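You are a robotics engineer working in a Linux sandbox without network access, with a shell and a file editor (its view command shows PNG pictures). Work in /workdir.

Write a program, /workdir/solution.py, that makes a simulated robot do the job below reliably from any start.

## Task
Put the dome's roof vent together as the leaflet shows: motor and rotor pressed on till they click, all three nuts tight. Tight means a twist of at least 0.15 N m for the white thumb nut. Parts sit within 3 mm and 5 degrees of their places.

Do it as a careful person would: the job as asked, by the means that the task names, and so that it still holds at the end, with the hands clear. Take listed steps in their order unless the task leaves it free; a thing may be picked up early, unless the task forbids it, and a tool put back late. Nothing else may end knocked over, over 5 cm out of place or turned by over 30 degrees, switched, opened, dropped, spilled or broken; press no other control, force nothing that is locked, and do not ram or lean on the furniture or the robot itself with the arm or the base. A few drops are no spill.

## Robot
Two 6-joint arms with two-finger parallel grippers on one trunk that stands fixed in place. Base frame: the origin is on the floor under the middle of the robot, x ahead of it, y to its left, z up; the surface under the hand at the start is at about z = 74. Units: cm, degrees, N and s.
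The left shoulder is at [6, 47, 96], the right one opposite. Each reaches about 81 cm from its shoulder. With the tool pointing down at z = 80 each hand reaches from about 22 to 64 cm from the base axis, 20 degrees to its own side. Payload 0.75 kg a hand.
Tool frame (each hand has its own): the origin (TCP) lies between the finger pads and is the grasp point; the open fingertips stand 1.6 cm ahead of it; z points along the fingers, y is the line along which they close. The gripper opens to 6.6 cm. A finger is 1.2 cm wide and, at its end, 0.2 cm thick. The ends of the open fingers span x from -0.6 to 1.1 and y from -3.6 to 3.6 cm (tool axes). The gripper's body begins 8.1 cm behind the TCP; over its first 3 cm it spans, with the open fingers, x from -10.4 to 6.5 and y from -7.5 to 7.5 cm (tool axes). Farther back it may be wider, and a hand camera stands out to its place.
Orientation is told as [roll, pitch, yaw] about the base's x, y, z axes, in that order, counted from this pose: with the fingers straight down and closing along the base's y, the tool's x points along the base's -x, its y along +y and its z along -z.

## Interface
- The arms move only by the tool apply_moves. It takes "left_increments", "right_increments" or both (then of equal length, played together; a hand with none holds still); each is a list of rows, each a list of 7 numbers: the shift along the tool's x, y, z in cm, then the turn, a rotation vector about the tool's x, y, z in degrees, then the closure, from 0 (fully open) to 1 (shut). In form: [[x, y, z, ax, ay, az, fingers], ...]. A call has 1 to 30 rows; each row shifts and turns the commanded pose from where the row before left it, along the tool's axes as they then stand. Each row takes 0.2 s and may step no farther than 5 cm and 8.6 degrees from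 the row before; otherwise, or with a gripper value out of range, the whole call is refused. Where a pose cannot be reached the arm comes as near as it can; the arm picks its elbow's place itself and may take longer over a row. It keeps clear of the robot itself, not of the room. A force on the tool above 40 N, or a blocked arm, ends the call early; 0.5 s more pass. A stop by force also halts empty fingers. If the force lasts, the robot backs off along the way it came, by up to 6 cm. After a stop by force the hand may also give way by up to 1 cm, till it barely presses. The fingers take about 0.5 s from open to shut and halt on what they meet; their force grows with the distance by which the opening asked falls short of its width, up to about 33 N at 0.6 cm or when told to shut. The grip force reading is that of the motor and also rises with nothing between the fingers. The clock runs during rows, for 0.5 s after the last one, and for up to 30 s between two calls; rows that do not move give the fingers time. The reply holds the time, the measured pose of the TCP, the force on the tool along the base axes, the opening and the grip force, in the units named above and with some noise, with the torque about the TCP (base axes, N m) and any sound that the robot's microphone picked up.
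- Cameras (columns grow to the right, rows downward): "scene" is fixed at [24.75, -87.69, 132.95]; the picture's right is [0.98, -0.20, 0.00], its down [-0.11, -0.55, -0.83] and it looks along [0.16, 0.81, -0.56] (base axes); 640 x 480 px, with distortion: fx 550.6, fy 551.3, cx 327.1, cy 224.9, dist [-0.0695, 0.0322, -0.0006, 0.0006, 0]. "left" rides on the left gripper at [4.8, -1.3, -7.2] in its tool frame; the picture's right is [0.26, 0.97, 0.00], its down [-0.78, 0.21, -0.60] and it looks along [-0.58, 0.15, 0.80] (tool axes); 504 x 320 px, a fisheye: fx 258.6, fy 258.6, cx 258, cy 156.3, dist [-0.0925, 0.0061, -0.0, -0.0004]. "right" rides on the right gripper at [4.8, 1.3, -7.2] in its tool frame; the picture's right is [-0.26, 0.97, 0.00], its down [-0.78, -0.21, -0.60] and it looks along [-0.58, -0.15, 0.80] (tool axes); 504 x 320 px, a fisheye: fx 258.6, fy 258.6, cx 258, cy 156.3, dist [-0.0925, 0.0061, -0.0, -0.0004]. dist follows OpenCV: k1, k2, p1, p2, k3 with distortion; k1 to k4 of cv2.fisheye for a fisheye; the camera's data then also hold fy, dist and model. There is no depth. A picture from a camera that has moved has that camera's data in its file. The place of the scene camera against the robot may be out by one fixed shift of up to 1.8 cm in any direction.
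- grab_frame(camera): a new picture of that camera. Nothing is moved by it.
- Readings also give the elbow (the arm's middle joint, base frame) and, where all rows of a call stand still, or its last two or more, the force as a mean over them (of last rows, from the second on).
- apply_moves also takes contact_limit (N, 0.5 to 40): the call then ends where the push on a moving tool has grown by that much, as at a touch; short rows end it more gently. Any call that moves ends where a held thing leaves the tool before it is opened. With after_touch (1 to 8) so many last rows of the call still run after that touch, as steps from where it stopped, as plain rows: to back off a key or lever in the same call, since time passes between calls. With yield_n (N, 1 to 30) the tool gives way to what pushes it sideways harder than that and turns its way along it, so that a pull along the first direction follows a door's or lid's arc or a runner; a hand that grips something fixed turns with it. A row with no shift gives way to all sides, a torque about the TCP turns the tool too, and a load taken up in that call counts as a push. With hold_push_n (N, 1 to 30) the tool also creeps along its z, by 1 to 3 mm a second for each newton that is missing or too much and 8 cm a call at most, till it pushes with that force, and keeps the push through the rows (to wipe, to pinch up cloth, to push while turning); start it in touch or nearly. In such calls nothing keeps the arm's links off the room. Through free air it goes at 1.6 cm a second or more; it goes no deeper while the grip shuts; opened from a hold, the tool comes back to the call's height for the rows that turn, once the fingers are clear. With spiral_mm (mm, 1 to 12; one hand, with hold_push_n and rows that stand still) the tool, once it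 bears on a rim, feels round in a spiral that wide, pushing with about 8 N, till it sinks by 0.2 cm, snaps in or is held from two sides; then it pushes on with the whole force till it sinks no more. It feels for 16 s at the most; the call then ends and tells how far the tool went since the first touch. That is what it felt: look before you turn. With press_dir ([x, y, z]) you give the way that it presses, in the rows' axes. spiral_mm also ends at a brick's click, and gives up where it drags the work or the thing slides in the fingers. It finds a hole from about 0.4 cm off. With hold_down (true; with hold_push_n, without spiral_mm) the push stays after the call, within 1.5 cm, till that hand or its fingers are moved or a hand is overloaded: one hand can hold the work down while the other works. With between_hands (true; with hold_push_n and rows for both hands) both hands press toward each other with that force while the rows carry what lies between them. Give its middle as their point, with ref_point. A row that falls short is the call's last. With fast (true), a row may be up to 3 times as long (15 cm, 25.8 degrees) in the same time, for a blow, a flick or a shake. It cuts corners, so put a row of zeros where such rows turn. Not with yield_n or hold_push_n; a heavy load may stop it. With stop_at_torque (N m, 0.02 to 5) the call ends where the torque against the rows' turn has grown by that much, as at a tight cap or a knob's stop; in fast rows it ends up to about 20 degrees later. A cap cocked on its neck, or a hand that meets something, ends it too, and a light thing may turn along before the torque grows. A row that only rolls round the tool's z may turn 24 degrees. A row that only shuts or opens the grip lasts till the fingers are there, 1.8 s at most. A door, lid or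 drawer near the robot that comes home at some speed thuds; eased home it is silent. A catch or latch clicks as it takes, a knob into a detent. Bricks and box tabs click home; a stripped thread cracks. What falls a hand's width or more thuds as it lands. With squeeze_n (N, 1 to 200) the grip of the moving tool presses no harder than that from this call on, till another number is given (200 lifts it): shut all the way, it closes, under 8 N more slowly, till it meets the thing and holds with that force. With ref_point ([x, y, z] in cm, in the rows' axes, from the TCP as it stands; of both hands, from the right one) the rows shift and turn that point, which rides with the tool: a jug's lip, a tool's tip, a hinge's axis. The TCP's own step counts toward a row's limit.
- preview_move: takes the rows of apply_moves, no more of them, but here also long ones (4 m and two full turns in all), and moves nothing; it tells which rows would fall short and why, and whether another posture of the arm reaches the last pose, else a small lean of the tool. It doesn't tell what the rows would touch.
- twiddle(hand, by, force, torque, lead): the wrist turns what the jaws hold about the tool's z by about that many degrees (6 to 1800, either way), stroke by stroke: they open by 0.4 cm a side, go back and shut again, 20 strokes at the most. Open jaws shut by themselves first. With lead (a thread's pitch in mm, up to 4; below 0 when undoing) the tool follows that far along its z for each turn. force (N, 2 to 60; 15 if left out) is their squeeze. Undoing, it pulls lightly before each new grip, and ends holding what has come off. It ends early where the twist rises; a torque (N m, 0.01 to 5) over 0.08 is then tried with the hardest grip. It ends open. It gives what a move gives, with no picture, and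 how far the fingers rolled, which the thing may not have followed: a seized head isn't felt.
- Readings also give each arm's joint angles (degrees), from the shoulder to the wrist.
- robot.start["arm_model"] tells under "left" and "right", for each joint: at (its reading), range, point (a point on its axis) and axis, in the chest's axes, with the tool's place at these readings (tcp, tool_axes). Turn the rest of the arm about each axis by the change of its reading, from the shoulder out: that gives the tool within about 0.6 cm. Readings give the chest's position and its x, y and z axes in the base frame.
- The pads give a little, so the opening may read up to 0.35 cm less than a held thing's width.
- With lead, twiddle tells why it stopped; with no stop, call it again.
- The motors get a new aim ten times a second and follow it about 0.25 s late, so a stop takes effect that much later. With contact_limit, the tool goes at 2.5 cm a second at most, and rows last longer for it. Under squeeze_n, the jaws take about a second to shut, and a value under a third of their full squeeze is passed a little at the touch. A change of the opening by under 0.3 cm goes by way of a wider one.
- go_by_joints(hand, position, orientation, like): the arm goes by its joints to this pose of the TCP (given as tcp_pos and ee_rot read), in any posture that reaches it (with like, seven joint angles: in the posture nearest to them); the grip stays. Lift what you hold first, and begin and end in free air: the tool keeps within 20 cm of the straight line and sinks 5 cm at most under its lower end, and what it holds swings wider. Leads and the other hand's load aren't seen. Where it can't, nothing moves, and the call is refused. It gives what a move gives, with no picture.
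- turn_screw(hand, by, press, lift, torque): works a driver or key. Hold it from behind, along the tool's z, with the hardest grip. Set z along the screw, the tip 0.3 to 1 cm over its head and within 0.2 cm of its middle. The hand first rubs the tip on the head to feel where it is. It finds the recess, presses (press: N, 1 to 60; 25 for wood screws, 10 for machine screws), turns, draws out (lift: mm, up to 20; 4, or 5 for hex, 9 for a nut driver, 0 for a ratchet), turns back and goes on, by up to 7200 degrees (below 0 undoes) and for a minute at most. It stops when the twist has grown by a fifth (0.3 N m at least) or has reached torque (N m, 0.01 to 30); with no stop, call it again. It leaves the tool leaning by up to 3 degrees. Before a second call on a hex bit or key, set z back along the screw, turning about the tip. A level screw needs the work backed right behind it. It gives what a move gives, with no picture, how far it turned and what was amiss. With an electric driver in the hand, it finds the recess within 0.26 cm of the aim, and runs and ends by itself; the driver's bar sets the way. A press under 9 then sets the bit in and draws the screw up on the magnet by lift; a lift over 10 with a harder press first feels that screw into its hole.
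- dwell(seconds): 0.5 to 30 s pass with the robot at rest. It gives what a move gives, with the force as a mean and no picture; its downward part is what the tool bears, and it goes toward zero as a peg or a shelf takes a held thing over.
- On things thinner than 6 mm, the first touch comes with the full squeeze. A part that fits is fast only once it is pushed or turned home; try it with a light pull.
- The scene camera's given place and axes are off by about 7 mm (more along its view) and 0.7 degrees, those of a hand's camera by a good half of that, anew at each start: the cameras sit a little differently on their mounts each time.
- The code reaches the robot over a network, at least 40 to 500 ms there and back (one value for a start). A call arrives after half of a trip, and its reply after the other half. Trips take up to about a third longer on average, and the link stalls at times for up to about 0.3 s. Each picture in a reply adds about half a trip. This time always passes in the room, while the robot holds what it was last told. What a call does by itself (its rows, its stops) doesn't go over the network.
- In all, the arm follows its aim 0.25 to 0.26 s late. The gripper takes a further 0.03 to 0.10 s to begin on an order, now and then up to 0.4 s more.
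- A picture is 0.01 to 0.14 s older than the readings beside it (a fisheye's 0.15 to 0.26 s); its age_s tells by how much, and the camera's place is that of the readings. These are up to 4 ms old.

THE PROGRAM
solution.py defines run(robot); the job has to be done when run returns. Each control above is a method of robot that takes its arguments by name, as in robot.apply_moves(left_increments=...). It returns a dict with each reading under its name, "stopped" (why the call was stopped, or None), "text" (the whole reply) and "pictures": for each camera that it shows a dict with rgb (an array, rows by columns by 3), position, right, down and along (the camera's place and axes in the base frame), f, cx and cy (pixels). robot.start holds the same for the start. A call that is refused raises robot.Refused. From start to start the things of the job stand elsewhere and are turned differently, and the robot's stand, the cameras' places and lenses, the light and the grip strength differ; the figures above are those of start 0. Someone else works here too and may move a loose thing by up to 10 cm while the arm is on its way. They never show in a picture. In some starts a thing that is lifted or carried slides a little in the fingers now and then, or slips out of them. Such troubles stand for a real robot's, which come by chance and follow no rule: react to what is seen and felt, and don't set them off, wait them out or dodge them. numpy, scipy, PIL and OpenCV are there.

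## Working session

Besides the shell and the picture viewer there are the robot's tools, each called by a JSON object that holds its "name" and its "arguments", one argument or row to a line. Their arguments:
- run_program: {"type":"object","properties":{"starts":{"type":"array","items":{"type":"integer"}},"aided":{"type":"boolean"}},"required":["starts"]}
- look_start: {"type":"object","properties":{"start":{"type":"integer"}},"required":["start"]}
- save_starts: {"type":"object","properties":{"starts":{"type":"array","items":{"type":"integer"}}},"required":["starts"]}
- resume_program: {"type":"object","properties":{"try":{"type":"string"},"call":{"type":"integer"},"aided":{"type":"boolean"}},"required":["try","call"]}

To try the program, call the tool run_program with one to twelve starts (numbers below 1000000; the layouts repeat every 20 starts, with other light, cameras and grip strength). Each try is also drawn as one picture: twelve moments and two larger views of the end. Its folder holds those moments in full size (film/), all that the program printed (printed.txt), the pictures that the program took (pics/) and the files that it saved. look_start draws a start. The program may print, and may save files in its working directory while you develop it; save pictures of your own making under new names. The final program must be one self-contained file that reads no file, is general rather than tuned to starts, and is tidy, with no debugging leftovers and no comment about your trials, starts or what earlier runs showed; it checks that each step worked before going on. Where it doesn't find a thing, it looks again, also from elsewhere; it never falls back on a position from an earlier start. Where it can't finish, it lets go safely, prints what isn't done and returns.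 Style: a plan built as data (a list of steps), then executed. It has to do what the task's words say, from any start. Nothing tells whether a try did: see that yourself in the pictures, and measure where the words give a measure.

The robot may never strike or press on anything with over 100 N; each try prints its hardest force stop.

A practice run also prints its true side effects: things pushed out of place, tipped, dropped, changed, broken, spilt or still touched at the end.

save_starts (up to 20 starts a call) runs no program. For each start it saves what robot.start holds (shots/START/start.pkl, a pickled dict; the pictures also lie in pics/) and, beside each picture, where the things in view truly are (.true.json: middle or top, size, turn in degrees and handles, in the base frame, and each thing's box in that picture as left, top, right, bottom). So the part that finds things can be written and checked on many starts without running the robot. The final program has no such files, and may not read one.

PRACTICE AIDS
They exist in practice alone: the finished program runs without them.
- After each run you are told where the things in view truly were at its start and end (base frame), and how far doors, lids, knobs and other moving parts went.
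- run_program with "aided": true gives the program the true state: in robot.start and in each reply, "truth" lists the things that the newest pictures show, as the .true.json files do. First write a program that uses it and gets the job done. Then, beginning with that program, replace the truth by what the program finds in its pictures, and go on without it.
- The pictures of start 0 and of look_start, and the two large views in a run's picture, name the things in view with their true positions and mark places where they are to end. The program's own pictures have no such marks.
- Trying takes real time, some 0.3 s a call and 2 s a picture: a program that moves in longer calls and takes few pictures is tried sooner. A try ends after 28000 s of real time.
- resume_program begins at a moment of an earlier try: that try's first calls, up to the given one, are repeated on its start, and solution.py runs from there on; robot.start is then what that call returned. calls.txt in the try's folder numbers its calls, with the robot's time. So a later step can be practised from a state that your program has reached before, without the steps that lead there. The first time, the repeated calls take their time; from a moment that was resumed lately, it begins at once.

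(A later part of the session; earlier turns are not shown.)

```bash
cd /workdir && ls . src dev runs && cat src/a_geometry.py src/b_picture.py src/c_fit.py
```

```text
.:
dev
pics
runs
shots
solution.py
src
start0
tab.py

dev:
all.py
base0.py
build.py
common.py
dims.py
hplaces.pkl
mont.py
show.py
spy.py
t1.py
t2.py
t3.py
t4.py
t5.py
t6.py
t7.py
x1.py
x2.py
x3.py
xlib.py

runs:
002_start1
003_start0
004_start0
005_start0
006_start0
007_start0
008_start0
008_start1

src:
a_geometry.py
b_picture.py
c_fit.py
d_parts.py
e_hand.py
import cv2
import numpy as np
from scipy.spatial.transform import Rotation

UP = np.array([0.0, 0.0, 1.0])
FINGERS_DOWN = np.diag([-1.0, 1.0, -1.0])


# ---------------------------------------------------------------- geometry

def turn(vector):
    """Rotation matrix of a rotation vector in degrees."""
    return Rotation.from_rotvec(np.radians(np.asarray(vector, float))).as_matrix()


def turn_of(matrix):
    """Rotation vector, in degrees, of a rotation matrix."""
    return Rotation.from_matrix(matrix[:3, :3]).as_rotvec(degrees=True)


def pose(position=(0, 0, 0), rotation=None):
    result = np.eye(4)
    result[:3, 3] = position
    if rotation is not None:
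        result[:3, :3] = rotation
    return result


def inverse(frame):
    return pose(-frame[:3, :3].T @ frame[:3, 3], frame[:3, :3].T)


def apply(frame, points):
    return np.asarray(points, float) @ frame[:3, :3].T + frame[:3, 3]


def norm(vectors):
    return np.linalg.norm(vectors, axis=-1)


def unit(vectors):
    return vectors / np.maximum(norm(vectors), 1e-9)[..., None]


def wrap(angle, period=360.0):
    return (angle + period / 2) % period - period / 2


def bearing(vector):
    return float(np.degrees(np.arctan2(vector[1], vector[0])))


def heading(angle):
    return np.array([np.cos(np.radians(angle)), np.sin(np.radians(angle)), 0.0])


def swing(source, target):
    """The shortest rotation that takes one unit vector to another."""
    axis = np.cross(source, target)
    return turn(unit(axis) * np.degrees(np.arctan2(norm(axis), source @ target)))


def lean_of(frame):
    """Angle between a frame's z axis and the z axis it is given in."""
    return float(np.degrees(np.arccos(np.clip(frame[2, 2], -1, 1))))


def hand_axes(yaw, tilt=0.0):
    """Tool axes with the fingers down, raised by tilt towards the direction yaw."""
    return turn([0, 0, yaw]) @ turn([0, -tilt, 0]) @ FINGERS_DOWN


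# ---------------------------------------------------------------- pictures

class Picture:
    """One picture with its lens, its camera's pose and a mask of usable pixels."""

    def __init__(self, data):
        self.rgb = np.asarray(data["rgb"]).astype(np.float32)
        self.smooth = cv2.GaussianBlur(self.rgb, (0, 0), 0.6)
        self.focal = np.array([data["f"], data.get("fy", data["f"])], float)
        self.middle = np.array([data["cx"], data["cy"]], float)
        self.dist = np.array(data.get("dist", np.zeros(5)), float)
        self.fisheye = data.get("model") == "fisheye"
        axes = np.column_stack([data["right"], data["down"], data["along"]])
        self.camera = pose(data["position"], Rotation.from_matrix(axes).as_matrix())
        rows, columns = np.indices(self.rgb.shape[:2])
        self.usable = np.ones(rows.shape, np.uint8)
        if self.fisheye:
            self.usable[np.hypot(columns - self.middle[0], rows - self.middle[1]) > 0.985 * self.focal[0]] = 0

    def project(self, points):
        """Pixels of points given in the camera's frame."""
        flat, depth, k = points[..., :2], points[..., 2], self.dist
        if self.fisheye:
            radius = np.maximum(norm(flat), 1e-9)
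            angle = np.minimum(np.arctan2(radius, depth), 1.6)
            a2 = angle ** 2
            bent = flat * (angle * (1 + a2 * (k[0] + a2 * (k[1] + a2 * (k[2] + a2 * k[3])))) / radius)[..., None]
        else:
            flat = flat / np.maximum(depth, 1e-3)[..., None]
            x, y = flat[..., 0], flat[..., 1]
            r2 = x * x + y * y
            gain = 1 + r2 * (k[0] + r2 * (k[1] + r2 * k[4]))
            bent = np.stack([x * gain + 2 * k[2] * x * y + k[3] * (r2 + 2 * x * x),
                             y * gain + 2 * k[3] * x * y + k[2] * (r2 + 2 * y * y)], -1)
        return bent * self.focal + self.middle

    def ray(self, pixel):
        """Unit vector, in the camera's frame, through a pixel."""
        matrix = np.array([[self.focal[0], 0, self.middle[0]], [0, self.focal[1], self.middle[1]], [0, 0, 1]])
        undistort = cv2.fisheye.undistortPoints if self.fisheye else cv2.undistortPoints
        flat = undistort(np.array(pixel, float).reshape(1, 1, 2), matrix, self.dist)
        return unit(np.append(flat.ravel(), 1.0))

    def shows(self, pixels):
        return sample(self.usable, pixels, cv2.INTER_NEAREST, cv2.BORDER_CONSTANT) > 0


def sample(image, pixels, mode=cv2.INTER_LINEAR, border=cv2.BORDER_REPLICATE):
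    """Values of an image at an array of pixels."""
    flat = pixels.reshape(-1, 2).astype(np.float32)
    padded = np.zeros((len(flat) // 1024 + 1, 1024, 2), np.float32)
    padded.reshape(-1, 2)[:len(flat)] = flat
    values = cv2.remap(image, padded, None, mode, borderMode=border)
    return values.reshape((-1,) + image.shape[2:])[:len(flat)].reshape(pixels.shape[:-1] + image.shape[2:])


# ---------------------------------------------------------------- outlines and their fit to pictures

class Shape:
    """The edges of a part made of upright round pieces, and the solids that hide them.

    An edge's shade is +1 where it is lighter on its left (inside, for a ring), -1 where
    it is darker there and 0 where that depends on the light.
    """

    def __init__(self):
        self.edges, self.solids = [], []

    def ring(self, radius, z, shade=0, side=0, at=(0, 0), count=48, name=""):
        """A level circle; side +1 keeps the half that faces the camera, -1 the other."""
        angles = (np.arange(count) + 0.5) * 2 * np.pi / count
        outward = np.column_stack([np.cos(angles), np.sin(angles), np.zeros(count)])
        points = outward * radius + [at[0], at[1], z]
        tangents = np.cross(UP, outward)

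        def trace(eye):
            facing = np.sum(outward * (eye - points), 1)
            return points, tangents, facing * side >= 0
        self.edges.append((trace, shade, name))
        return self

    def wall(self, radius, low, high, shade=0, at=(0, 0), count=5, name=""):
        """The two upright borders of a cylinder."""
        heights = np.tile(np.linspace(low, high, count), 2)
        hands = np.repeat([1.0, -1.0], count)

        def trace(eye):
            towards = eye[:2] - at[:2]
            angles = np.arctan2(towards[1], towards[0]) + hands * np.arccos(radius / max(norm(towards), radius))
            points = np.column_stack([at[0] + radius * np.cos(angles), at[1] + radius * np.sin(angles), heights])
            return points, hands[:, None] * UP, np.full(2 * count, norm(towards) > radius + 0.15 * (eye[2] - high))
        self.edges.append((trace, shade, name))
        return self

    def line(self, start, end, shade=0, count=5, name=""):
        start, end = np.array(start, float), np.array(end, float)
        points = start + ((np.arange(count) + 0.5) / count)[:, None] * (end - start)
        tangents = np.tile(unit(end - start), (count, 1))
        self.edges.append((lambda eye: (points, tangents, np.ones(count, bool)), shade, name))
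        return self

    def solid(self, inner, outer, low, high, at=(0, 0)):
        self.solids.append((np.array(at[:2], float), inner, outer, low, high))
        return self

    def hides(self, points, eye, margin=-0.04):
        """Which points lie behind the solids, these grown by margin."""
        hidden = np.zeros(len(points), bool)
        way = eye - points
        rise = np.where(np.abs(way[:, 2]) < 1e-6, 1e-6, way[:, 2])
        for at, inner, outer, low, high in self.solids:
            ends = np.sort([(low - margin - points[:, 2]) / rise, (high + margin - points[:, 2]) / rise], 0).clip(0, 1)
            offset = points[:, :2] - at
            closest = (-np.sum(offset * way[:, :2], 1) / np.maximum(np.sum(way[:, :2] ** 2, 1), 1e-9)).clip(*ends)
            least, first, last = (norm(offset + way[:, :2] * part[:, None]) for part in (closest, *ends))
            hidden |= (ends[1] > ends[0]) & (least < outer + margin) & (np.maximum(first, last) > inner - margin)
        return hidden

    def outline(self, eye):
        """Points, tangents, shades, names and visibility of the edges as seen from eye."""
        traces = [trace(eye) for trace, _, _ in self.edges]
        points, tangents, shown = (np.concatenate(column) for column in zip(*traces))
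        sizes = [len(trace[0]) for trace in traces]
        shades = np.repeat([edge[1] for edge in self.edges], sizes)
        names = np.repeat([edge[2] for edge in self.edges], sizes)
        return points, tangents, shades, names, shown & ~self.hides(points, eye)


class Sight:
    """A shape in one picture; poses are given in a frame in which the camera stands at `camera`."""

    def __init__(self, picture, shape, camera=None, covers=()):
        self.picture, self.shape, self.covers = picture, shape, covers
        self.camera = picture.camera if camera is None else camera

    def trace(self, place):
        """The visible edge points of the shape standing at place."""
        to_camera = inverse(self.camera) @ place
        eye = inverse(to_camera)[:3, 3]
        points, tangents, shades, names, shown = self.shape.outline(eye)
        for shape, other in self.covers:
            across = inverse(other) @ place
            shown &= ~shape.hides(apply(across, points), apply(across, eye), 0.12)
        pixels = self.picture.project(apply(to_camera, points))
        along = unit(self.picture.project(apply(to_camera, points + 0.01 * tangents)) - pixels)
        keep = np.flatnonzero(shown & self.picture.shows(pixels))
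        left = np.column_stack([along[:, 1], -along[:, 0]])
        return Trace(to_camera, keep, points[keep], pixels[keep], left[keep], shades[keep], names[keep])

    def match(self, trace, reach):
        """For each traced point, the offset in pixels of the likeliest edge within reach, and its weight."""
        steps = np.arange(-reach - 1, reach + 1.01, 0.5)
        spots = trace.pixels[:, None] + steps[:, None] * trace.left[:, None]
        along = trace.left[:, None, ::-1] * [1, -1]
        values = sum(sample(self.picture.smooth, spots + shift * along) for shift in (-1.0, 0.0, 1.0)) / 3
        slope = values[:, 2:] - values[:, :-2]
        size = edge_size(slope, trace.shades[:, None]) * self.picture.shows(spots[:, 1:-1])
        before, here, after = size[:, :-2], size[:, 1:-1], size[:, 2:]
        contrast = here / (values[:, 2:-2].mean(2) + 25) * ((here >= before) & (here > after))
        best = np.argmax(np.sqrt(contrast) * np.exp(-0.5 * (steps[2:-2] / (0.7 * reach)) ** 2), 1)
        rows = np.arange(len(best))
        a, b, c = before[rows, best], here[rows, best], after[rows, best]
        offsets = steps[2:-2][best] + np.clip(0.25 * (c - a) / np.maximum(2 * b - a - c, 1e-6), -0.25, 0.25)
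        return offsets, np.clip((contrast[rows, best] - 0.015) / 0.06, 0, 1)


class Trace:
    def __init__(self, to_camera, index, points, pixels, left, shades, names):
        self.to_camera, self.index, self.points, self.pixels = to_camera, index, points, pixels
        self.left, self.shades, self.names = left, shades, names


def edge_size(slope, shades):
    """Size of a colour slope, or zero where it runs against the expected shade."""
    return np.sqrt(np.mean(slope ** 2, -1)) * (slope.mean(-1) * shades >= 0)


class Fit:
    """The pose at which shapes' edges lie on those of their pictures.

    spread holds the pose's likely error around `expected` (cm along and degrees about its own
    axes). score is the share of the visible edge points that were found.
    """

    def __init__(self, sights, start, spread, reaches=(6, 4, 3, 2, 2), expected=None):
        self.place = start
        expected = start if expected is None else expected
        stiffness = 1 / np.asarray(spread, float) ** 2
        for reach in reaches:
            slopes, offsets, weights, _ = self.measure(sights, reach)
            drift = inverse(expected) @ self.place
            drift = np.concatenate([drift[:3, 3], turn_of(drift)])
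            step = np.zeros(6)
            for width in np.array([0.8, 0.5, 0.35, 0.3]) * reach:
                trust = weights / (1 + ((offsets - slopes @ step) / width) ** 2) ** 2
                normal = slopes.T @ (slopes * trust[:, None]) + np.diag(stiffness)
                step = np.linalg.solve(normal, slopes.T @ (trust * offsets) - stiffness * drift)
            self.place = self.place @ pose(step[:3], turn(step[3:]))
        _, offsets, weights, self.names = self.measure(sights, 3)
        self.found = np.minimum(2 * weights, 1) * np.exp(-0.5 * (offsets / 0.9) ** 2)
        self.count = len(offsets)
        self.score = float(self.found.sum() / max(self.count, 15))
        self.error = np.sqrt(np.diag(np.linalg.inv(normal)))

    def measure(self, sights, reach):
        columns = []
        for sight in sights:
            trace = sight.trace(self.place)
            moves = [np.broadcast_to(axis, trace.points.shape) for axis in np.eye(3)]
            moves += [np.radians(np.cross(axis, trace.points)) for axis in np.eye(3)]
            moved = sight.picture.project(apply(trace.to_camera, trace.points + 0.01 * np.array(moves)))
            slopes = np.sum((moved - trace.pixels) * trace.left, 2).T / 0.01
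            columns.append((slopes, *sight.match(trace, reach), trace.names))
        return [np.concatenate(column) for column in zip(*columns)]

    def share(self, name):
        """Share of the visible points of the named edges that were found."""
        chosen = self.names == name
        return float(self.found[chosen].sum() / max(chosen.sum(), 3))


def sweep(sight, place, reach, blur=1.2):
    """Slides the outline over the picture by up to reach pixels; gives the best score and pose."""
    trace = sight.trace(place)
    if len(trace.points) < 8:
        return 0.0, place
    thin = slice(None, None, len(trace.points) // 160 + 1)
    steps = np.arange(-reach, reach + 0.1, 2.0)
    shifts = np.stack(np.meshgrid(steps, steps), -1).reshape(-1, 2)
    spots = trace.pixels[thin] + shifts[:, None]
    image = cv2.GaussianBlur(sight.picture.rgb, (0, 0), blur)
    ahead, behind = (sample(image, spots + way * trace.left[thin]) for way in (1.5, -1.5))
    contrast = edge_size(ahead - behind, trace.shades[thin]) / ((ahead + behind).mean(2) / 2 + 25)
    shown = sight.picture.shows(spots)
    scores = np.sum(np.minimum(contrast / 0.2, 1) * shown, 1) / np.maximum(shown.sum(1), 0.8 * shown.shape[1])
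    best = np.argmax(scores)
    middle = trace.pixels.mean(0)
    slide = swing(sight.picture.ray(middle), sight.picture.ray(middle + shifts[best]))
    centre = apply(trace.to_camera, trace.points.mean(0))
    return float(scores[best]), pose(sight.camera[:3, :3] @ (slide @ centre - centre)) @ place
```

```bash
cd /workdir && cat src/d_parts.py src/e_hand.py
```

```text
# ---------------------------------------------------------------- the parts (cm, origin under the middle)

CUP_FLOOR, CUP_TOP, LEDGE, RIM_TOP, POST_TOP, STUD_TOP = 0.3, 1.25, 3.0, 3.8, 5.8, 7.5
MOTOR_TOP, SHAFT_TOP, HUB_TOP, SCREEN_TOP, PLATE_TOP, KNOB_TOP, NUT_TOP = 2.45, 3.5, 2.0, 2.7, 0.4, 2.0, 1.7
STUDS = [6.8 * heading(angle) for angle in (0, 120, 240)]


def housing_shape():
    shape = Shape().ring(8.2, 0.3, 1, count=96, name="flange").ring(5.6, LEDGE, 1, side=1)
    shape.ring(4.775, RIM_TOP, -1, count=72).ring(5.03, RIM_TOP, 1, count=72)
    shape.ring(2.01, CUP_TOP, 1, count=36, name="cup").ring(1.62, CUP_TOP, -1, side=-1, count=24)
    shape.solid(4.8, 5.0, 0, RIM_TOP).solid(4.8, 5.6, LEDGE - 0.3, LEDGE).solid(1.65, 2.0, 0, CUP_TOP)
    for stud in STUDS:
        shape.wall(0.675, 1, POST_TOP - 0.2, at=stud, count=10, name="post")
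        shape.ring(0.675, POST_TOP, 1, at=stud, count=14, name="post")
        shape.solid(0, 0.675, 0, POST_TOP, stud).solid(0, 0.25, 0, STUD_TOP, stud)
        for side in (1, -1):
            offset = 0.3 * side * np.cross(UP, unit(stud)) + 0.28 * UP
            shape.line(2.3 * unit(stud) + offset, 4.4 * unit(stud) + offset, -side, name="spoke")
    return shape


def motor_shape():
    shape = Shape().ring(1.53, MOTOR_TOP, side=-1, name="top").ring(1.5, MOTOR_TOP, side=1, name="top")
    shape.ring(1.6, 1.9, side=1, name="band").ring(1.6, 1.05, side=1, name="band").ring(1.55, 0, side=1, count=24)
    return shape.wall(1.6, 0.4, 2.1).solid(0, 1.5, 0, MOTOR_TOP).solid(0, 0.17, 0, SHAFT_TOP)


def rotor_shape():
    shape = Shape().ring(1.09, HUB_TOP, count=32, name="hub").solid(0, 1.1, 0, HUB_TOP)
    for angle in range(0, 360, 72):
        root_low, tip_low, tip_high, root_high = np.array(
            [[2, -1.14, 0.33], [3.92, -1.61, 0.4], [3.92, 1.61, 1.07], [2, 1.14, 0.97]]) @ turn([0, 0, angle]).T
        shape.line(root_low, tip_low).line(tip_low, tip_high, count=7).line(tip_high, root_high)
    return shape


def screen_shape():
    shape = Shape().ring(5.4, SCREEN_TOP, -1, side=-1, count=96).ring(5.08, SCREEN_TOP, 1, side=1, count=96)
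    return shape.ring(5.4, 0, -1, side=1, count=96).ring(5.08, 0, 1, side=-1, count=96).solid(5.08, 5.4, 0, SCREEN_TOP)


def hood_shape():
    shape = Shape().ring(8.2, PLATE_TOP, 1, count=96, name="plate").ring(2.074, KNOB_TOP + 0.02, -1, name="cell")
    shape.ring(2.638, KNOB_TOP + 0.02, 1, side=-1).solid(0, 2.65, 0, KNOB_TOP).solid(0, 8.2, 0, PLATE_TOP)
    for angle in range(15, 360, 30):
        middle, across = 5.464 * heading(angle) + 0.46 * UP, 1.2 * heading(angle + 90)
        shape.line(middle - across, middle + across, -1, count=4, name="cell")
        for side in (1, -1):
            offset = 0.085 * side * heading(angle + 105) + 0.46 * UP
            shape.line(3.4 * heading(angle + 15) + offset, 5.4 * heading(angle + 15) + offset, -side, count=3, name="gap")
    for stud in STUDS:
        shape.ring(0.338, PLATE_TOP, -1, at=stud, count=10, name="hole")
    return shape


def nut_shape():
    shape = Shape().ring(1.23, NUT_TOP, 1, name="top").ring(0.312, NUT_TOP, -1, count=16, name="hole")
    return shape.ring(1.23, 0.83, side=1, count=32).solid(0, 1.23, 0.83, NUT_TOP).solid(0, 0.7, 0, 0.83)


HOUSING, MOTOR, ROTOR = housing_shape(), motor_shape(), rotor_shape()
SCREEN, HOOD, NUT = screen_shape(), hood_shape(), nut_shape()


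# ---------------------------------------------------------------- the hands

TABLE = 74.0
FULL_WIDTH = 6.6
FINGER_TIP = 1.6
WRIST_LENGTH = 20.0
FINGER_HULLS = [  # x, distance outward from the pad, z
    [(-0.12, 0, 1.6), (0.86, 0, 1.6), (0.86, 0.22, 1.6), (-1.3, 0.32, -1.7), (1.51, 0.32, -1.7), (1.51, 1.65, -1.7)],
    [(-1.3, 0.32, -1.7), (1.51, 0.32, -1.7), (1.51, 1.65, -1.7), (-2.3, 0.6, -4.4), (2.05, 0.6, -4.4), (2.05, 2.8, -4.4)],
    [(-2.3, 0.6, -4.4), (2.5, 0.65, -4.4), (2.52, 2.8, -4.25), (3.0, 0.7, -5.3), (3.0, 2.9, -5.3),
     (-2.9, 0.6, -7.0), (2.0, 0.6, -7.5), (2.0, 4.0, -7.0), (-2.9, 4.0, -7.0)],
]


def fingers_shape(width):
    shape = Shape()
    for side in (1, -1):
        back_root, back_tip, tip_back, tip_front, front_tip, front_root = (
            (x, side * (width / 2 + y), z) for x, y, z in (
                (-2.2, 0.57, -4.17), (-0.18, 0.012, 1.43), (0.1, 0, FINGER_TIP), (0.7, 0, FINGER_TIP),
                (0.89, 0.29, 1.43), (1.505, 1.64, -1.67)))
        shape.line(back_root, back_tip, side, 16).line(tip_back, tip_front, side, 6).line(front_tip, front_root, side, 16)
    return shape


def gap(target, frame):
    """Shift (cm) and turn (degrees) from a frame to a target, along the base's axes."""
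    return np.concatenate([target[:3, 3] - frame[:3, 3], turn_of(target[:3, :3] @ frame[:3, :3].T)])


def shifted(frame, shift, spin=(0, 0, 0)):
    """The frame moved along, and turned about, the base's axes."""
    return pose(frame[:3, 3] + shift, turn(spin) @ frame[:3, :3])


class Arm:
    """The kinematics of one arm."""

    def __init__(self, model, chest):
        self.live = [index for index, (low, high) in enumerate(model["range"]) if high > low]
        self.rest = np.array(model["at"])[self.live]
        self.limits = np.array(model["range"])[self.live]
        self.points = apply(chest, np.array(model["point"])[self.live])
        self.axes = unit(np.array(model["axis"])[self.live] @ chest[:3, :3].T)
        self.home = chest @ pose(model["tcp"], Rotation.from_matrix(np.array(model["tool_axes"]).T).as_matrix())
        self.shoulder = self.points[1]

    def forward(self, joints):
        """The tool's pose and its change per degree of each joint."""
        frame, axes, points = np.eye(4), [], []
        rotations = Rotation.from_rotvec(self.axes * np.radians(joints - self.rest)[:, None]).as_matrix()
        for axis, point, rotation in zip(self.axes, self.points, rotations):
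            axes.append(frame[:3, :3] @ axis)
            points.append(apply(frame, point))
            frame = frame @ pose(point - rotation @ point, rotation)
        frame = frame @ self.home
        return frame, np.hstack([np.radians(np.cross(axes, frame[:3, 3] - np.array(points))), axes]).T

    def solve(self, target, joints):
        for _ in range(60):
            frame, jacobian = self.forward(joints)
            step = np.linalg.solve(jacobian.T @ jacobian + 1e-5 * np.eye(6), jacobian.T @ gap(target, frame))
            joints = joints + step * min(1, 10 / max(np.abs(step).max(), 1e-9))
            if np.abs(step).max() < 1e-3:
                break
        return joints


class Hand:
    """One arm with its gripper and camera.

    Its joints truly stand at their readings plus `bias`, and friction leaves each behind its
    command by `lag[0]` when it turns one way and by `lag[1]` the other way. Both are learnt on the go.
    """

    def __init__(self, robot, side):
        start = robot.start
        self.robot, self.side = robot, side
        self.arm = Arm(start["arm_model"][side], pose(start["chest position"], np.array(start["chest axes"]).T))
        self.bias = np.zeros(6)
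        self.bias_spread = np.diag([0.5, 1.0, 1.0, 2.0, 2.0, 0.5]) ** 2
        self.lag = np.array([[-0.2, -1.7, -0.45, -0.3, -0.3, -0.3], [0.2, 0.35, 0.45, 0.3, 0.3, 0.3]])
        self.take(start)
        self.command = self.arm.forward(self.joints)[0]
        self.closure = float(np.clip(1 - self.width / FULL_WIDTH, 0, 1))
        self.mount = inverse(self.command) @ Picture(start["pictures"][side]).camera
        self.sounds = []

    def take(self, reply):
        """Notes the readings of a reply."""
        self.reply = reply
        axes = Rotation.from_euler("xyz", reply[self.side + "_ee_rot"], degrees=True).as_matrix() @ FINGERS_DOWN
        joints = np.array(reply[self.side + "_joint angles"])[self.arm.live]
        self.joints = self.arm.solve(pose(reply[self.side + "_tcp_pos"], axes), joints)
        self.width = reply[self.side + "_width"]
        self.force = np.array(reply[self.side + "_ft_force"])
        self.torque = np.array(reply[self.side + "_torque"])

    @property
    def tool(self):
        return self.arm.forward(self.joints + self.bias)[0]

    def facing(self, point):
        """The direction in which the arm points when it reaches for a point."""
        return bearing(np.asarray(point)[:2] - self.arm.shoulder[:2])

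    def look(self):
        """A new picture from the hand's camera, with the fingers masked."""
        picture = Picture(self.call("grab_frame", camera=self.side)["pictures"][self.side])
        picture.camera = self.tool @ self.mount
        self.mask_fingers(picture)
        return picture

    def mask_fingers(self, picture):
        mask = np.zeros_like(picture.usable)
        for side in (1, -1):
            for hull in FINGER_HULLS:
                corners = (np.array(hull) + [0, self.width / 2, 0]) * [1, side, 1]
                points = corners + np.linspace(0, 1, 5)[:, None, None, None] * (corners[:, None] - corners)
                pixels = picture.project(apply(inverse(self.mount), points.reshape(-1, 3)))
                cv2.fillConvexPoly(mask, cv2.convexHull(np.round(pixels).astype(np.int32)), 1)
        picture.usable[cv2.dilate(mask, np.ones((7, 7), np.uint8)) > 0] = 0

    def calibrate(self, pictures):
        """Finds how the camera sits on its mount from the outlines of the open fingers."""
        sights = [Sight(Picture(data), fingers_shape(self.width), self.mount) for data in pictures]
        starts = [sweep(sights[-1], pose(depth * self.mount[:3, 2]), 24) for depth in np.arange(-1.2, 1.3, 0.3)]
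        fits = [Fit(sights, start, [0.4, 0.4, 0.4, 0.3, 0.3, 0.3], expected=np.eye(4))
                for _, start in sorted(starts, key=lambda found: -found[0])[:3]]
        best = max(fits, key=lambda fit: fit.score)
        if best.score > 0.75:
            self.mount = inverse(best.place) @ self.mount
        return best.score > 0.75

    def call(self, control, **arguments):
        """Runs one of the robot's controls and notes what it read and heard."""
        reply = getattr(self.robot, control)(**arguments)
        if reply.get("heard"):
            self.sounds.append(str(reply["heard"]))
        if self.side + "_tcp_pos" in reply:
            self.take(reply)
        return reply

    def send(self, commands, **options):
        """Plays commanded poses as rows; tells whether all of them ran."""
        rows = []
        for command in commands:
            origin, way = self.command, gap(command, self.command)
            count = int(max(norm(way[:3]) / 4.5, norm(way[3:]) / 8)) + 1
            for index in range(1, count + 1):
                following = shifted(origin, *np.split(way * index / count, 2))
                step = inverse(self.command) @ following
                rows.append(np.round([*step[:3, 3], *turn_of(step), self.closure], 5).tolist())
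                self.command = following
        for first in range(0, len(rows), 30):
            if self.call("apply_moves", **{self.side + "_increments": rows[first:first + 30]}, **options)["stopped"]:
                self.command = self.arm.forward(self.joints)[0]
                return False
        return True

    def follow(self, path, **options):
        """Takes the joints along a path, commanding each ahead of its friction."""
        commands = []
        for before, after in zip([self.joints] + path, path):
            forward = np.clip((after - before) * len(path) / 0.1 + 0.5, 0, 1)
            commands.append(self.arm.forward(after + self.lag[0] + forward * (self.lag[1] - self.lag[0]))[0])
        if not self.send(commands, **options):
            return False
        short = np.clip(path[-1] - self.joints, -1, 1)
        self.lag = np.sort(self.lag + short * (0.15 + 0.2 * np.array([1 - forward, forward])), 0)
        return True

    def move(self, *targets, step=2.5, **options):
        """Goes in straight lines through the targets, at step cm a row."""
        frame, path = self.tool, [self.joints]
        for target in targets:
            way = gap(target, frame)
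            count = int(max(norm(way[:3]) / step, norm(way[3:]) / min(2.5 * step, 6))) + 1
            for index in range(1, count + 1):
                between = shifted(frame, *np.split(way * index / count, 2))
                path.append(self.arm.solve(between, path[-1] + self.bias) - self.bias)
            frame = target
        return self.follow(path[1:], **options)

    def trim(self, target):
        """Takes up a small sideways miss with the wrist alone, which sticks less than the arm."""
        tool, jacobian = self.arm.forward(self.joints + self.bias)
        slopes, miss = jacobian[[0, 1, 5], 3:] * [[1], [1], [0.1]], gap(target, tool)[[0, 1, 5]] * [1, 1, 0.1]
        change = np.linalg.solve(slopes.T @ slopes + 0.002 * np.eye(3), slopes.T @ miss)
        return self.follow([self.joints + np.concatenate([np.zeros(3), change])])

    def settle(self, target, within=0.06, height=0.15, tries=5):
        """Goes to a pose, and again until the readings agree with it."""
        for _ in range(tries):
            miss = gap(target, self.tool)
            if abs(miss[2]) > height or norm(miss[:2]) > 0.3 or norm(miss[3:]) > 1.2:
                self.move(target, step=1.5)
            elif norm(miss[:2]) > within:
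                self.trim(target)
            else:
                return True
        return False

    def grip(self, width, squeeze=200):
        """Opens or shuts the fingers to a width."""
        self.closure = float(np.clip(1 - width / FULL_WIDTH, 0, 1))
        self.send([self.command] * 2, squeeze_n=squeeze)
```

```bash
cd /workdir && cat dev/build.py dev/spy.py dev/xlib.py dev/x1.py dev/common.py dev/show.py dev/dims.py
```

```text
import sys,glob
parts=sorted(glob.glob('/workdir/src/*.py'))+['/workdir/dev/'+a for a in sys.argv[1:]]
open('/workdir/solution.py','w').write(''.join(open(f).read() for f in parts).rstrip()+'\n')
import py_compile;py_compile.compile('/workdir/solution.py',cfile='/tmp/x.pyc',doraise=True)


import pickle, sys, time, traceback
np.set_printoptions(precision=2, suppress=True, linewidth=200)
LOG = []
class Spy:
    def __init__(self, robot):
        self._r = robot; self.Refused = robot.Refused; self.start = dict(robot.start); self.n = 0
        self.truth = robot.start.get('truth'); self.t = 0
        self.f = open('moves.txt', 'w')
    def __getattr__(self, name):
        def call(**k):
            r = getattr(self._r, name)(**k); self.n += 1
            self.truth = r.get('truth', self.truth); self.t = r.get('t', self.t)
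            if name != 'grab_frame' and 't' in r:
                s = 'left' if 'left_increments' in k or k.get('hand') == 'left' else 'right'
                extra = {a: b for a, b in r.items() if not a.startswith(('left_', 'right_', 'chest', 'left joints', 'right joints')) and a not in ('t', 'text', 'pictures', 'truth') and b is not None}
                print(self.n, r['t'], name[:7], s[0], {a: (len(b) if 'incr' in a else b) for a, b in k.items()}, r[s + '_tcp_pos'], r[s + '_ee_rot'], 'F', r[s + '_ft_force'], 'T', r[s + '_torque'], 'w', r[s + '_width'], r[s + '_gripper_force'], extra or '', file=self.f, flush=True)
                if extra: print('   !', self.n, r['t'], name, extra)
            elif r.get('heard'): print('   !', self.n, name, r['heard'])
            return r
        return call
    def true(self, word):
        return [t for t in self.truth or [] if word in t['name']]
    def tell(self, *words):
        return ' | '.join('%s %s y%g t%g' % (t['name'].split()[-1], t['centre'], t['yaw'], t['tilt']) for w in words for t in self.true(w))
_look = Hand.look
def look(self):
    p = _look(self)
    LOG.append(dict(n=self.robot.n, side=self.side, rgb=p.rgb.astype(np.uint8), camera=p.camera.copy(), mount=self.mount.copy(), width=self.width, truth=self.robot.truth,
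                    where=[f.name for f in traceback.extract_stack()[-7:-1]]))
    p.log = LOG[-1]
    return p
Hand.look = look
def spied(main):
    def run(robot):
        spy = Spy(robot)
        if 'arm_model' not in spy.start or 'scene' not in spy.start.get('pictures', {}):
            spy.resumed = True
            spy.start = dict(robot.dwell(seconds=0.5))
            spy.start['arm_model'] = robot.start.get('arm_model') or pickle.load(open('/workdir/shots/0/start.pkl', 'rb'))['arm_model']
            spy.start['pictures'] = {c: robot.grab_frame(camera=c)['pictures'][c] for c in ('scene', 'left', 'right')}
        out = sys.stdout; sys.stdout = open('out.txt', 'w', buffering=1)
        try:
            main(spy)
        except Exception:
            traceback.print_exc(file=sys.stdout); traceback.print_exc(file=out)
        finally:
            sys.stdout = out
            pickle.dump(LOG, open('log.pkl', 'wb'))
            print(''.join(open('out.txt').readlines()[-2:])[-400:])
    return run
def level(hand, place):
    """bias update so that a thing seen at place stands level on the table"""
    tool, J = hand.arm.forward(hand.joints + hand.bias)
    inhand = inverse(tool) @ place
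    J = J.copy(); J[:3] += np.radians(np.cross(J[3:].T, place[:3, 3] - tool[:3, 3])).T
    miss = np.r_[TABLE - place[2, 3], turn_of(swing(place[:3, 2], UP))[:2]]
    Hm = J[2:5]; P = hand.bias_spread + np.diag([0, .1, .1, .1, .1, 0]) ** 2
    K = P @ Hm.T @ np.linalg.inv(Hm @ P @ Hm.T + np.diag([.04, .25, .25]) ** 2)
    hand.bias = hand.bias + K @ miss; hand.bias_spread = P - K @ Hm @ P
    return hand.tool @ inhand
def see(P, shape, guess, spread, reach=16, covers=()):
    S = Sight(P, shape, covers=covers)
    return Fit([S], sweep(S, guess, reach)[1] if reach else guess, spread, (4, 3, 2, 2), expected=guess)
def desc(T): return '%s %s' % (T[:3, 3], turn_of(T))
def level(hand, place):
    """bias update so that a thing seen at place stands level on the table"""
    tool, J = hand.arm.forward(hand.joints + hand.bias)
    inhand = inverse(tool) @ place
    J = J.copy(); J[:3] += np.radians(np.cross(J[3:].T, place[:3, 3] - tool[:3, 3])).T
    miss = np.r_[TABLE - place[2, 3], turn_of(swing(place[:3, 2], UP))[:2]]
    Hm = J[2:5]; P = hand.bias_spread + np.diag([0, .1, .1, .1, .1, 0]) ** 2
    K = P @ Hm.T @ np.linalg.inv(Hm @ P @ Hm.T + np.diag([.04, .25, .25]) ** 2)
    hand.bias = hand.bias + K @ miss; hand.bias_spread = P - K @ Hm @ P
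    return hand.tool @ inhand
def see(P, shape, guess, spread, reach=16, covers=()):
    S = Sight(P, shape, covers=covers)
    return Fit([S], sweep(S, guess, reach)[1] if reach else guess, spread, (4, 3, 2, 2), expected=guess)
def desc(T): return '%s %s' % (T[:3, 3], turn_of(T))
def main(robot):
    R, L = Hand(robot, 'right'), Hand(robot, 'left')
    for h in (R, L): print(h.calibrate([robot.start['pictures'][h.side]]), h.mount[:3, 3])
    def hint(w): t = robot.true(w)[0]; return pose([*t['centre'][:2], TABLE], turn([0, 0, t['yaw'] + 90]))
    H = hint('housing'); M = hint('motor')
    yaw = R.facing(H[:3, 3])
    R.move(pose(H[:3, 3] + 14 * UP - 2 * heading(yaw), hand_axes(yaw)))
    f = see(R.look(), HOUSING, H, [1, 1, 1, 3, 3, 3], 36); H = level(R, f.place); print('housing', f.score, desc(H), R.bias)
    ly = L.facing(H[:3, 3])
    L.move(pose(H[:3, 3] + 13 * UP - 15 * heading(ly), hand_axes(ly - 15, 25)))
    f = see(L.look(), HOUSING, H, [1, 1, 1, 3, 3, 3], 36); HL = level(L, f.place); print('housing L', f.score, desc(HL), L.bias, L.joints)
    ym = R.facing(M[:3, 3])
    def grasp(M, up): return pose(M[:3, 3] + (1.3 + 1.6 + up) * UP + 0.3 * heading(ym), hand_axes(ym))
    R.move(grasp(M, 10), grasp(M, 6))
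    for up in (2.5, 0.8, 0):
        P = R.look(); f = see(P, MOTOR, M, [1, 1, .4, .5, .5, .1]); M = pose(f.place[:3, 3]); print('motor', f.score, desc(M), robot.tell('motor'))
        print(R.settle(grasp(M, up), .1), gap(grasp(M, up), R.tool), R.lag.ravel())
    f = see(R.look(), MOTOR, M, [1, 1, .4, .5, .5, .1], 6); print('before', f.score, desc(inverse(R.tool) @ f.place))
    R.grip(0)
    f = see(R.look(), MOTOR, M, [1, 1, .4, 2, 2, .1], 6); G = inverse(R.tool) @ f.place; print('held', f.score, G[:3, 3], G[:3, 2], R.width)
    def over(z): 
        T = pose(H[:3, 3] + z * UP, hand_axes(yaw)); return shifted(T, -T[:3, :3] @ G[:3, 3])
    R.move(shifted(R.tool, 9 * UP), over(9), over(6))
    for z in (4, 2.5, 1.7, 1.6, 1.5):
        P = R.look(); f = see(P, MOTOR, R.tool @ G, [.2, .2, .2, 1, 1, .1], 4); G = inverse(R.tool) @ f.place
        g = see(P, HOUSING, H, [1, 1, 1, 1, 1, 3], 10, [(MOTOR, f.place)]); print('z', z, f.score, G[:3, 3], G[:3, 2], g.score, desc(inverse(g.place) @ f.place), robot.tell('motor', 'housing')); H = level(R, g.place)
        print(R.settle(over(z)), gap(over(z), R.tool))
    print('CALL', robot.n); L.look()
    for i in range(16):
        R.send([shifted(R.command, -0.3 * UP)])
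        P = R.look(); f = see(P, MOTOR, R.tool @ G, [.2, .2, .2, 1, 1, .1], 4); G = inverse(R.tool) @ f.place
        g = see(P, HOUSING, H, [1, 1, 1, 1, 1, 3], 4, [(MOTOR, f.place)])
        print(i, R.tool[:3, 3], R.force, R.arm.solve(R.command, R.joints) - R.joints, G[:3, 3], desc(inverse(g.place) @ f.place), robot.tell('motor', 'housing'))
    L.look()
    R.send([shifted(R.command, 4 * UP)]); R.grip(4.5); R.move(shifted(R.tool, 9 * UP)); R.look(); L.look(); print(robot.tell('motor', 'housing'))
run = spied(main)
import sys,pickle,glob,json
sys.path.insert(0,'/workdir/dev')
from mont import mont
import numpy as np
np.set_printoptions(precision=3,suppress=True,linewidth=170)
exec(compile(''.join(open(f).read() for f in sorted(glob.glob('/workdir/src/*.py'))),'/workdir/dev/all.py','exec'))
open('/workdir/dev/all.py','w').write(''.join(open(f).read() for f in sorted(glob.glob('/workdir/src/*.py'))))
from dims import *
# show.py run idx,idx,... scale cols [x0,y0,x1,y1]
run=glob.glob('/workdir/runs/%s*'%sys.argv[1])[0]
L=pickle.load(open(run+'/log.pkl','rb'))
box=list(map(int,sys.argv[5].split(','))) if len(sys.argv)>5 else [0,0,504,320]
ims=[]
for a in sys.argv[2].split(','):
    r=[r for r in L if r['n']>=int(a[1:])][0] if a[0]=='n' else L[int(a)]
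    im=(255*(r['rgb'][box[1]:box[3],box[0]:box[2],::-1]/255.)**.75).astype(np.uint8).copy();cv2.putText(im,str(r['n']),(2,12),0,.4,(0,255,255));ims.append(im)
mont(ims,'/workdir/pics/b.png',int(sys.argv[4]),float(sys.argv[3]))
from common import *
def draw(sight,place,s=3,box=None,img=None,gamma=1):
    im=cv2.resize((255*(sight.picture.rgb[:,:,::-1]/255)**gamma).astype(np.uint8),None,fx=s,fy=s,interpolation=cv2.INTER_CUBIC) if img is None else img
    tr=sight.trace(place);o,w=sight.match(tr,3)
    for p,oo,ww in zip(tr.pixels,o,w):
        cv2.circle(im,tuple(np.round(((p+.5)*s-.5)*16).astype(int)),16,(0,255,0) if abs(oo)<1 and ww>.2 else (0,0,255),-1,cv2.LINE_AA,4)
    if box and len(tr.pixels):
        c=((tr.pixels.min(0)+tr.pixels.max(0))/2*s);im=cv2.getRectSubPix(im,(int(box[0]*s),int(box[1]*s)),tuple(np.round(c)+.5))
    return im
def bundle(make,d,free,pics,places,spread,iters=(4,3,2,2,2,2),covers=None,sig=0.3,exp=None):
    """dims + poses"""
    d0=dict(d);exp=exp or list(places)
    for reach in iters:
        n=len(free);N=np.eye(n)/sig**2;b=-np.array([d[k]-d0[k] for k in free])/sig**2;keep=[]
        shapes=[make({**d,k:d[k]+.01}) for k in free];sh=make(d);sc=[]
        for i,P in enumerate(pics):
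            S=Sight(P,sh,covers=covers[i] if covers else ())
            f=Fit([S],places[i],spread,(reach,),expected=exp[i]);places[i]=f.place;sc.append(f.score)
            J,o,w,_=f.measure([S],reach);tr=S.trace(f.place);eye=inverse(tr.to_camera)[:3,3]
            D=np.array([np.sum((P.project(apply(tr.to_camera,s2.outline(eye)[0][tr.index]))-tr.pixels)*tr.left,1)/.01 for s2 in shapes]).T
            w=w/(1+(o/(.5*reach))**2)**2
            A=J.T@(J*w[:,None])+np.diag(1/np.array(spread,float)**2);B=J.T@(D*w[:,None])
            dr=inverse(exp[i])@f.place;dr=np.r_[dr[:3,3],turn_of(dr)]
            N+=D.T@(D*w[:,None])-B.T@np.linalg.solve(A,B);b+=D.T@(w*o)-B.T@np.linalg.solve(A,J.T@(w*o)-dr/np.array(spread,float)**2)
        x=np.linalg.solve(N,b)
        for k,v in zip(free,x): d[k]+=v
    print({k:(round(float(d[k]),3),round(float(e),3)) for k,e in zip(free,np.sqrt(np.diag(np.linalg.inv(N))))},np.round(sc,2))
    return d
def darkmask(P):
    m=(cv2.GaussianBlur(P.rgb.max(2),(0,0),1.5)<48).astype(np.uint8)
    n,l=cv2.connectedComponents(m);m=np.isin(l,[k for k in np.unique(l[-1]) if k])
    P.usable[cv2.dilate(m.astype(np.uint8),np.ones((9,9)))>0]=0
    return P
```

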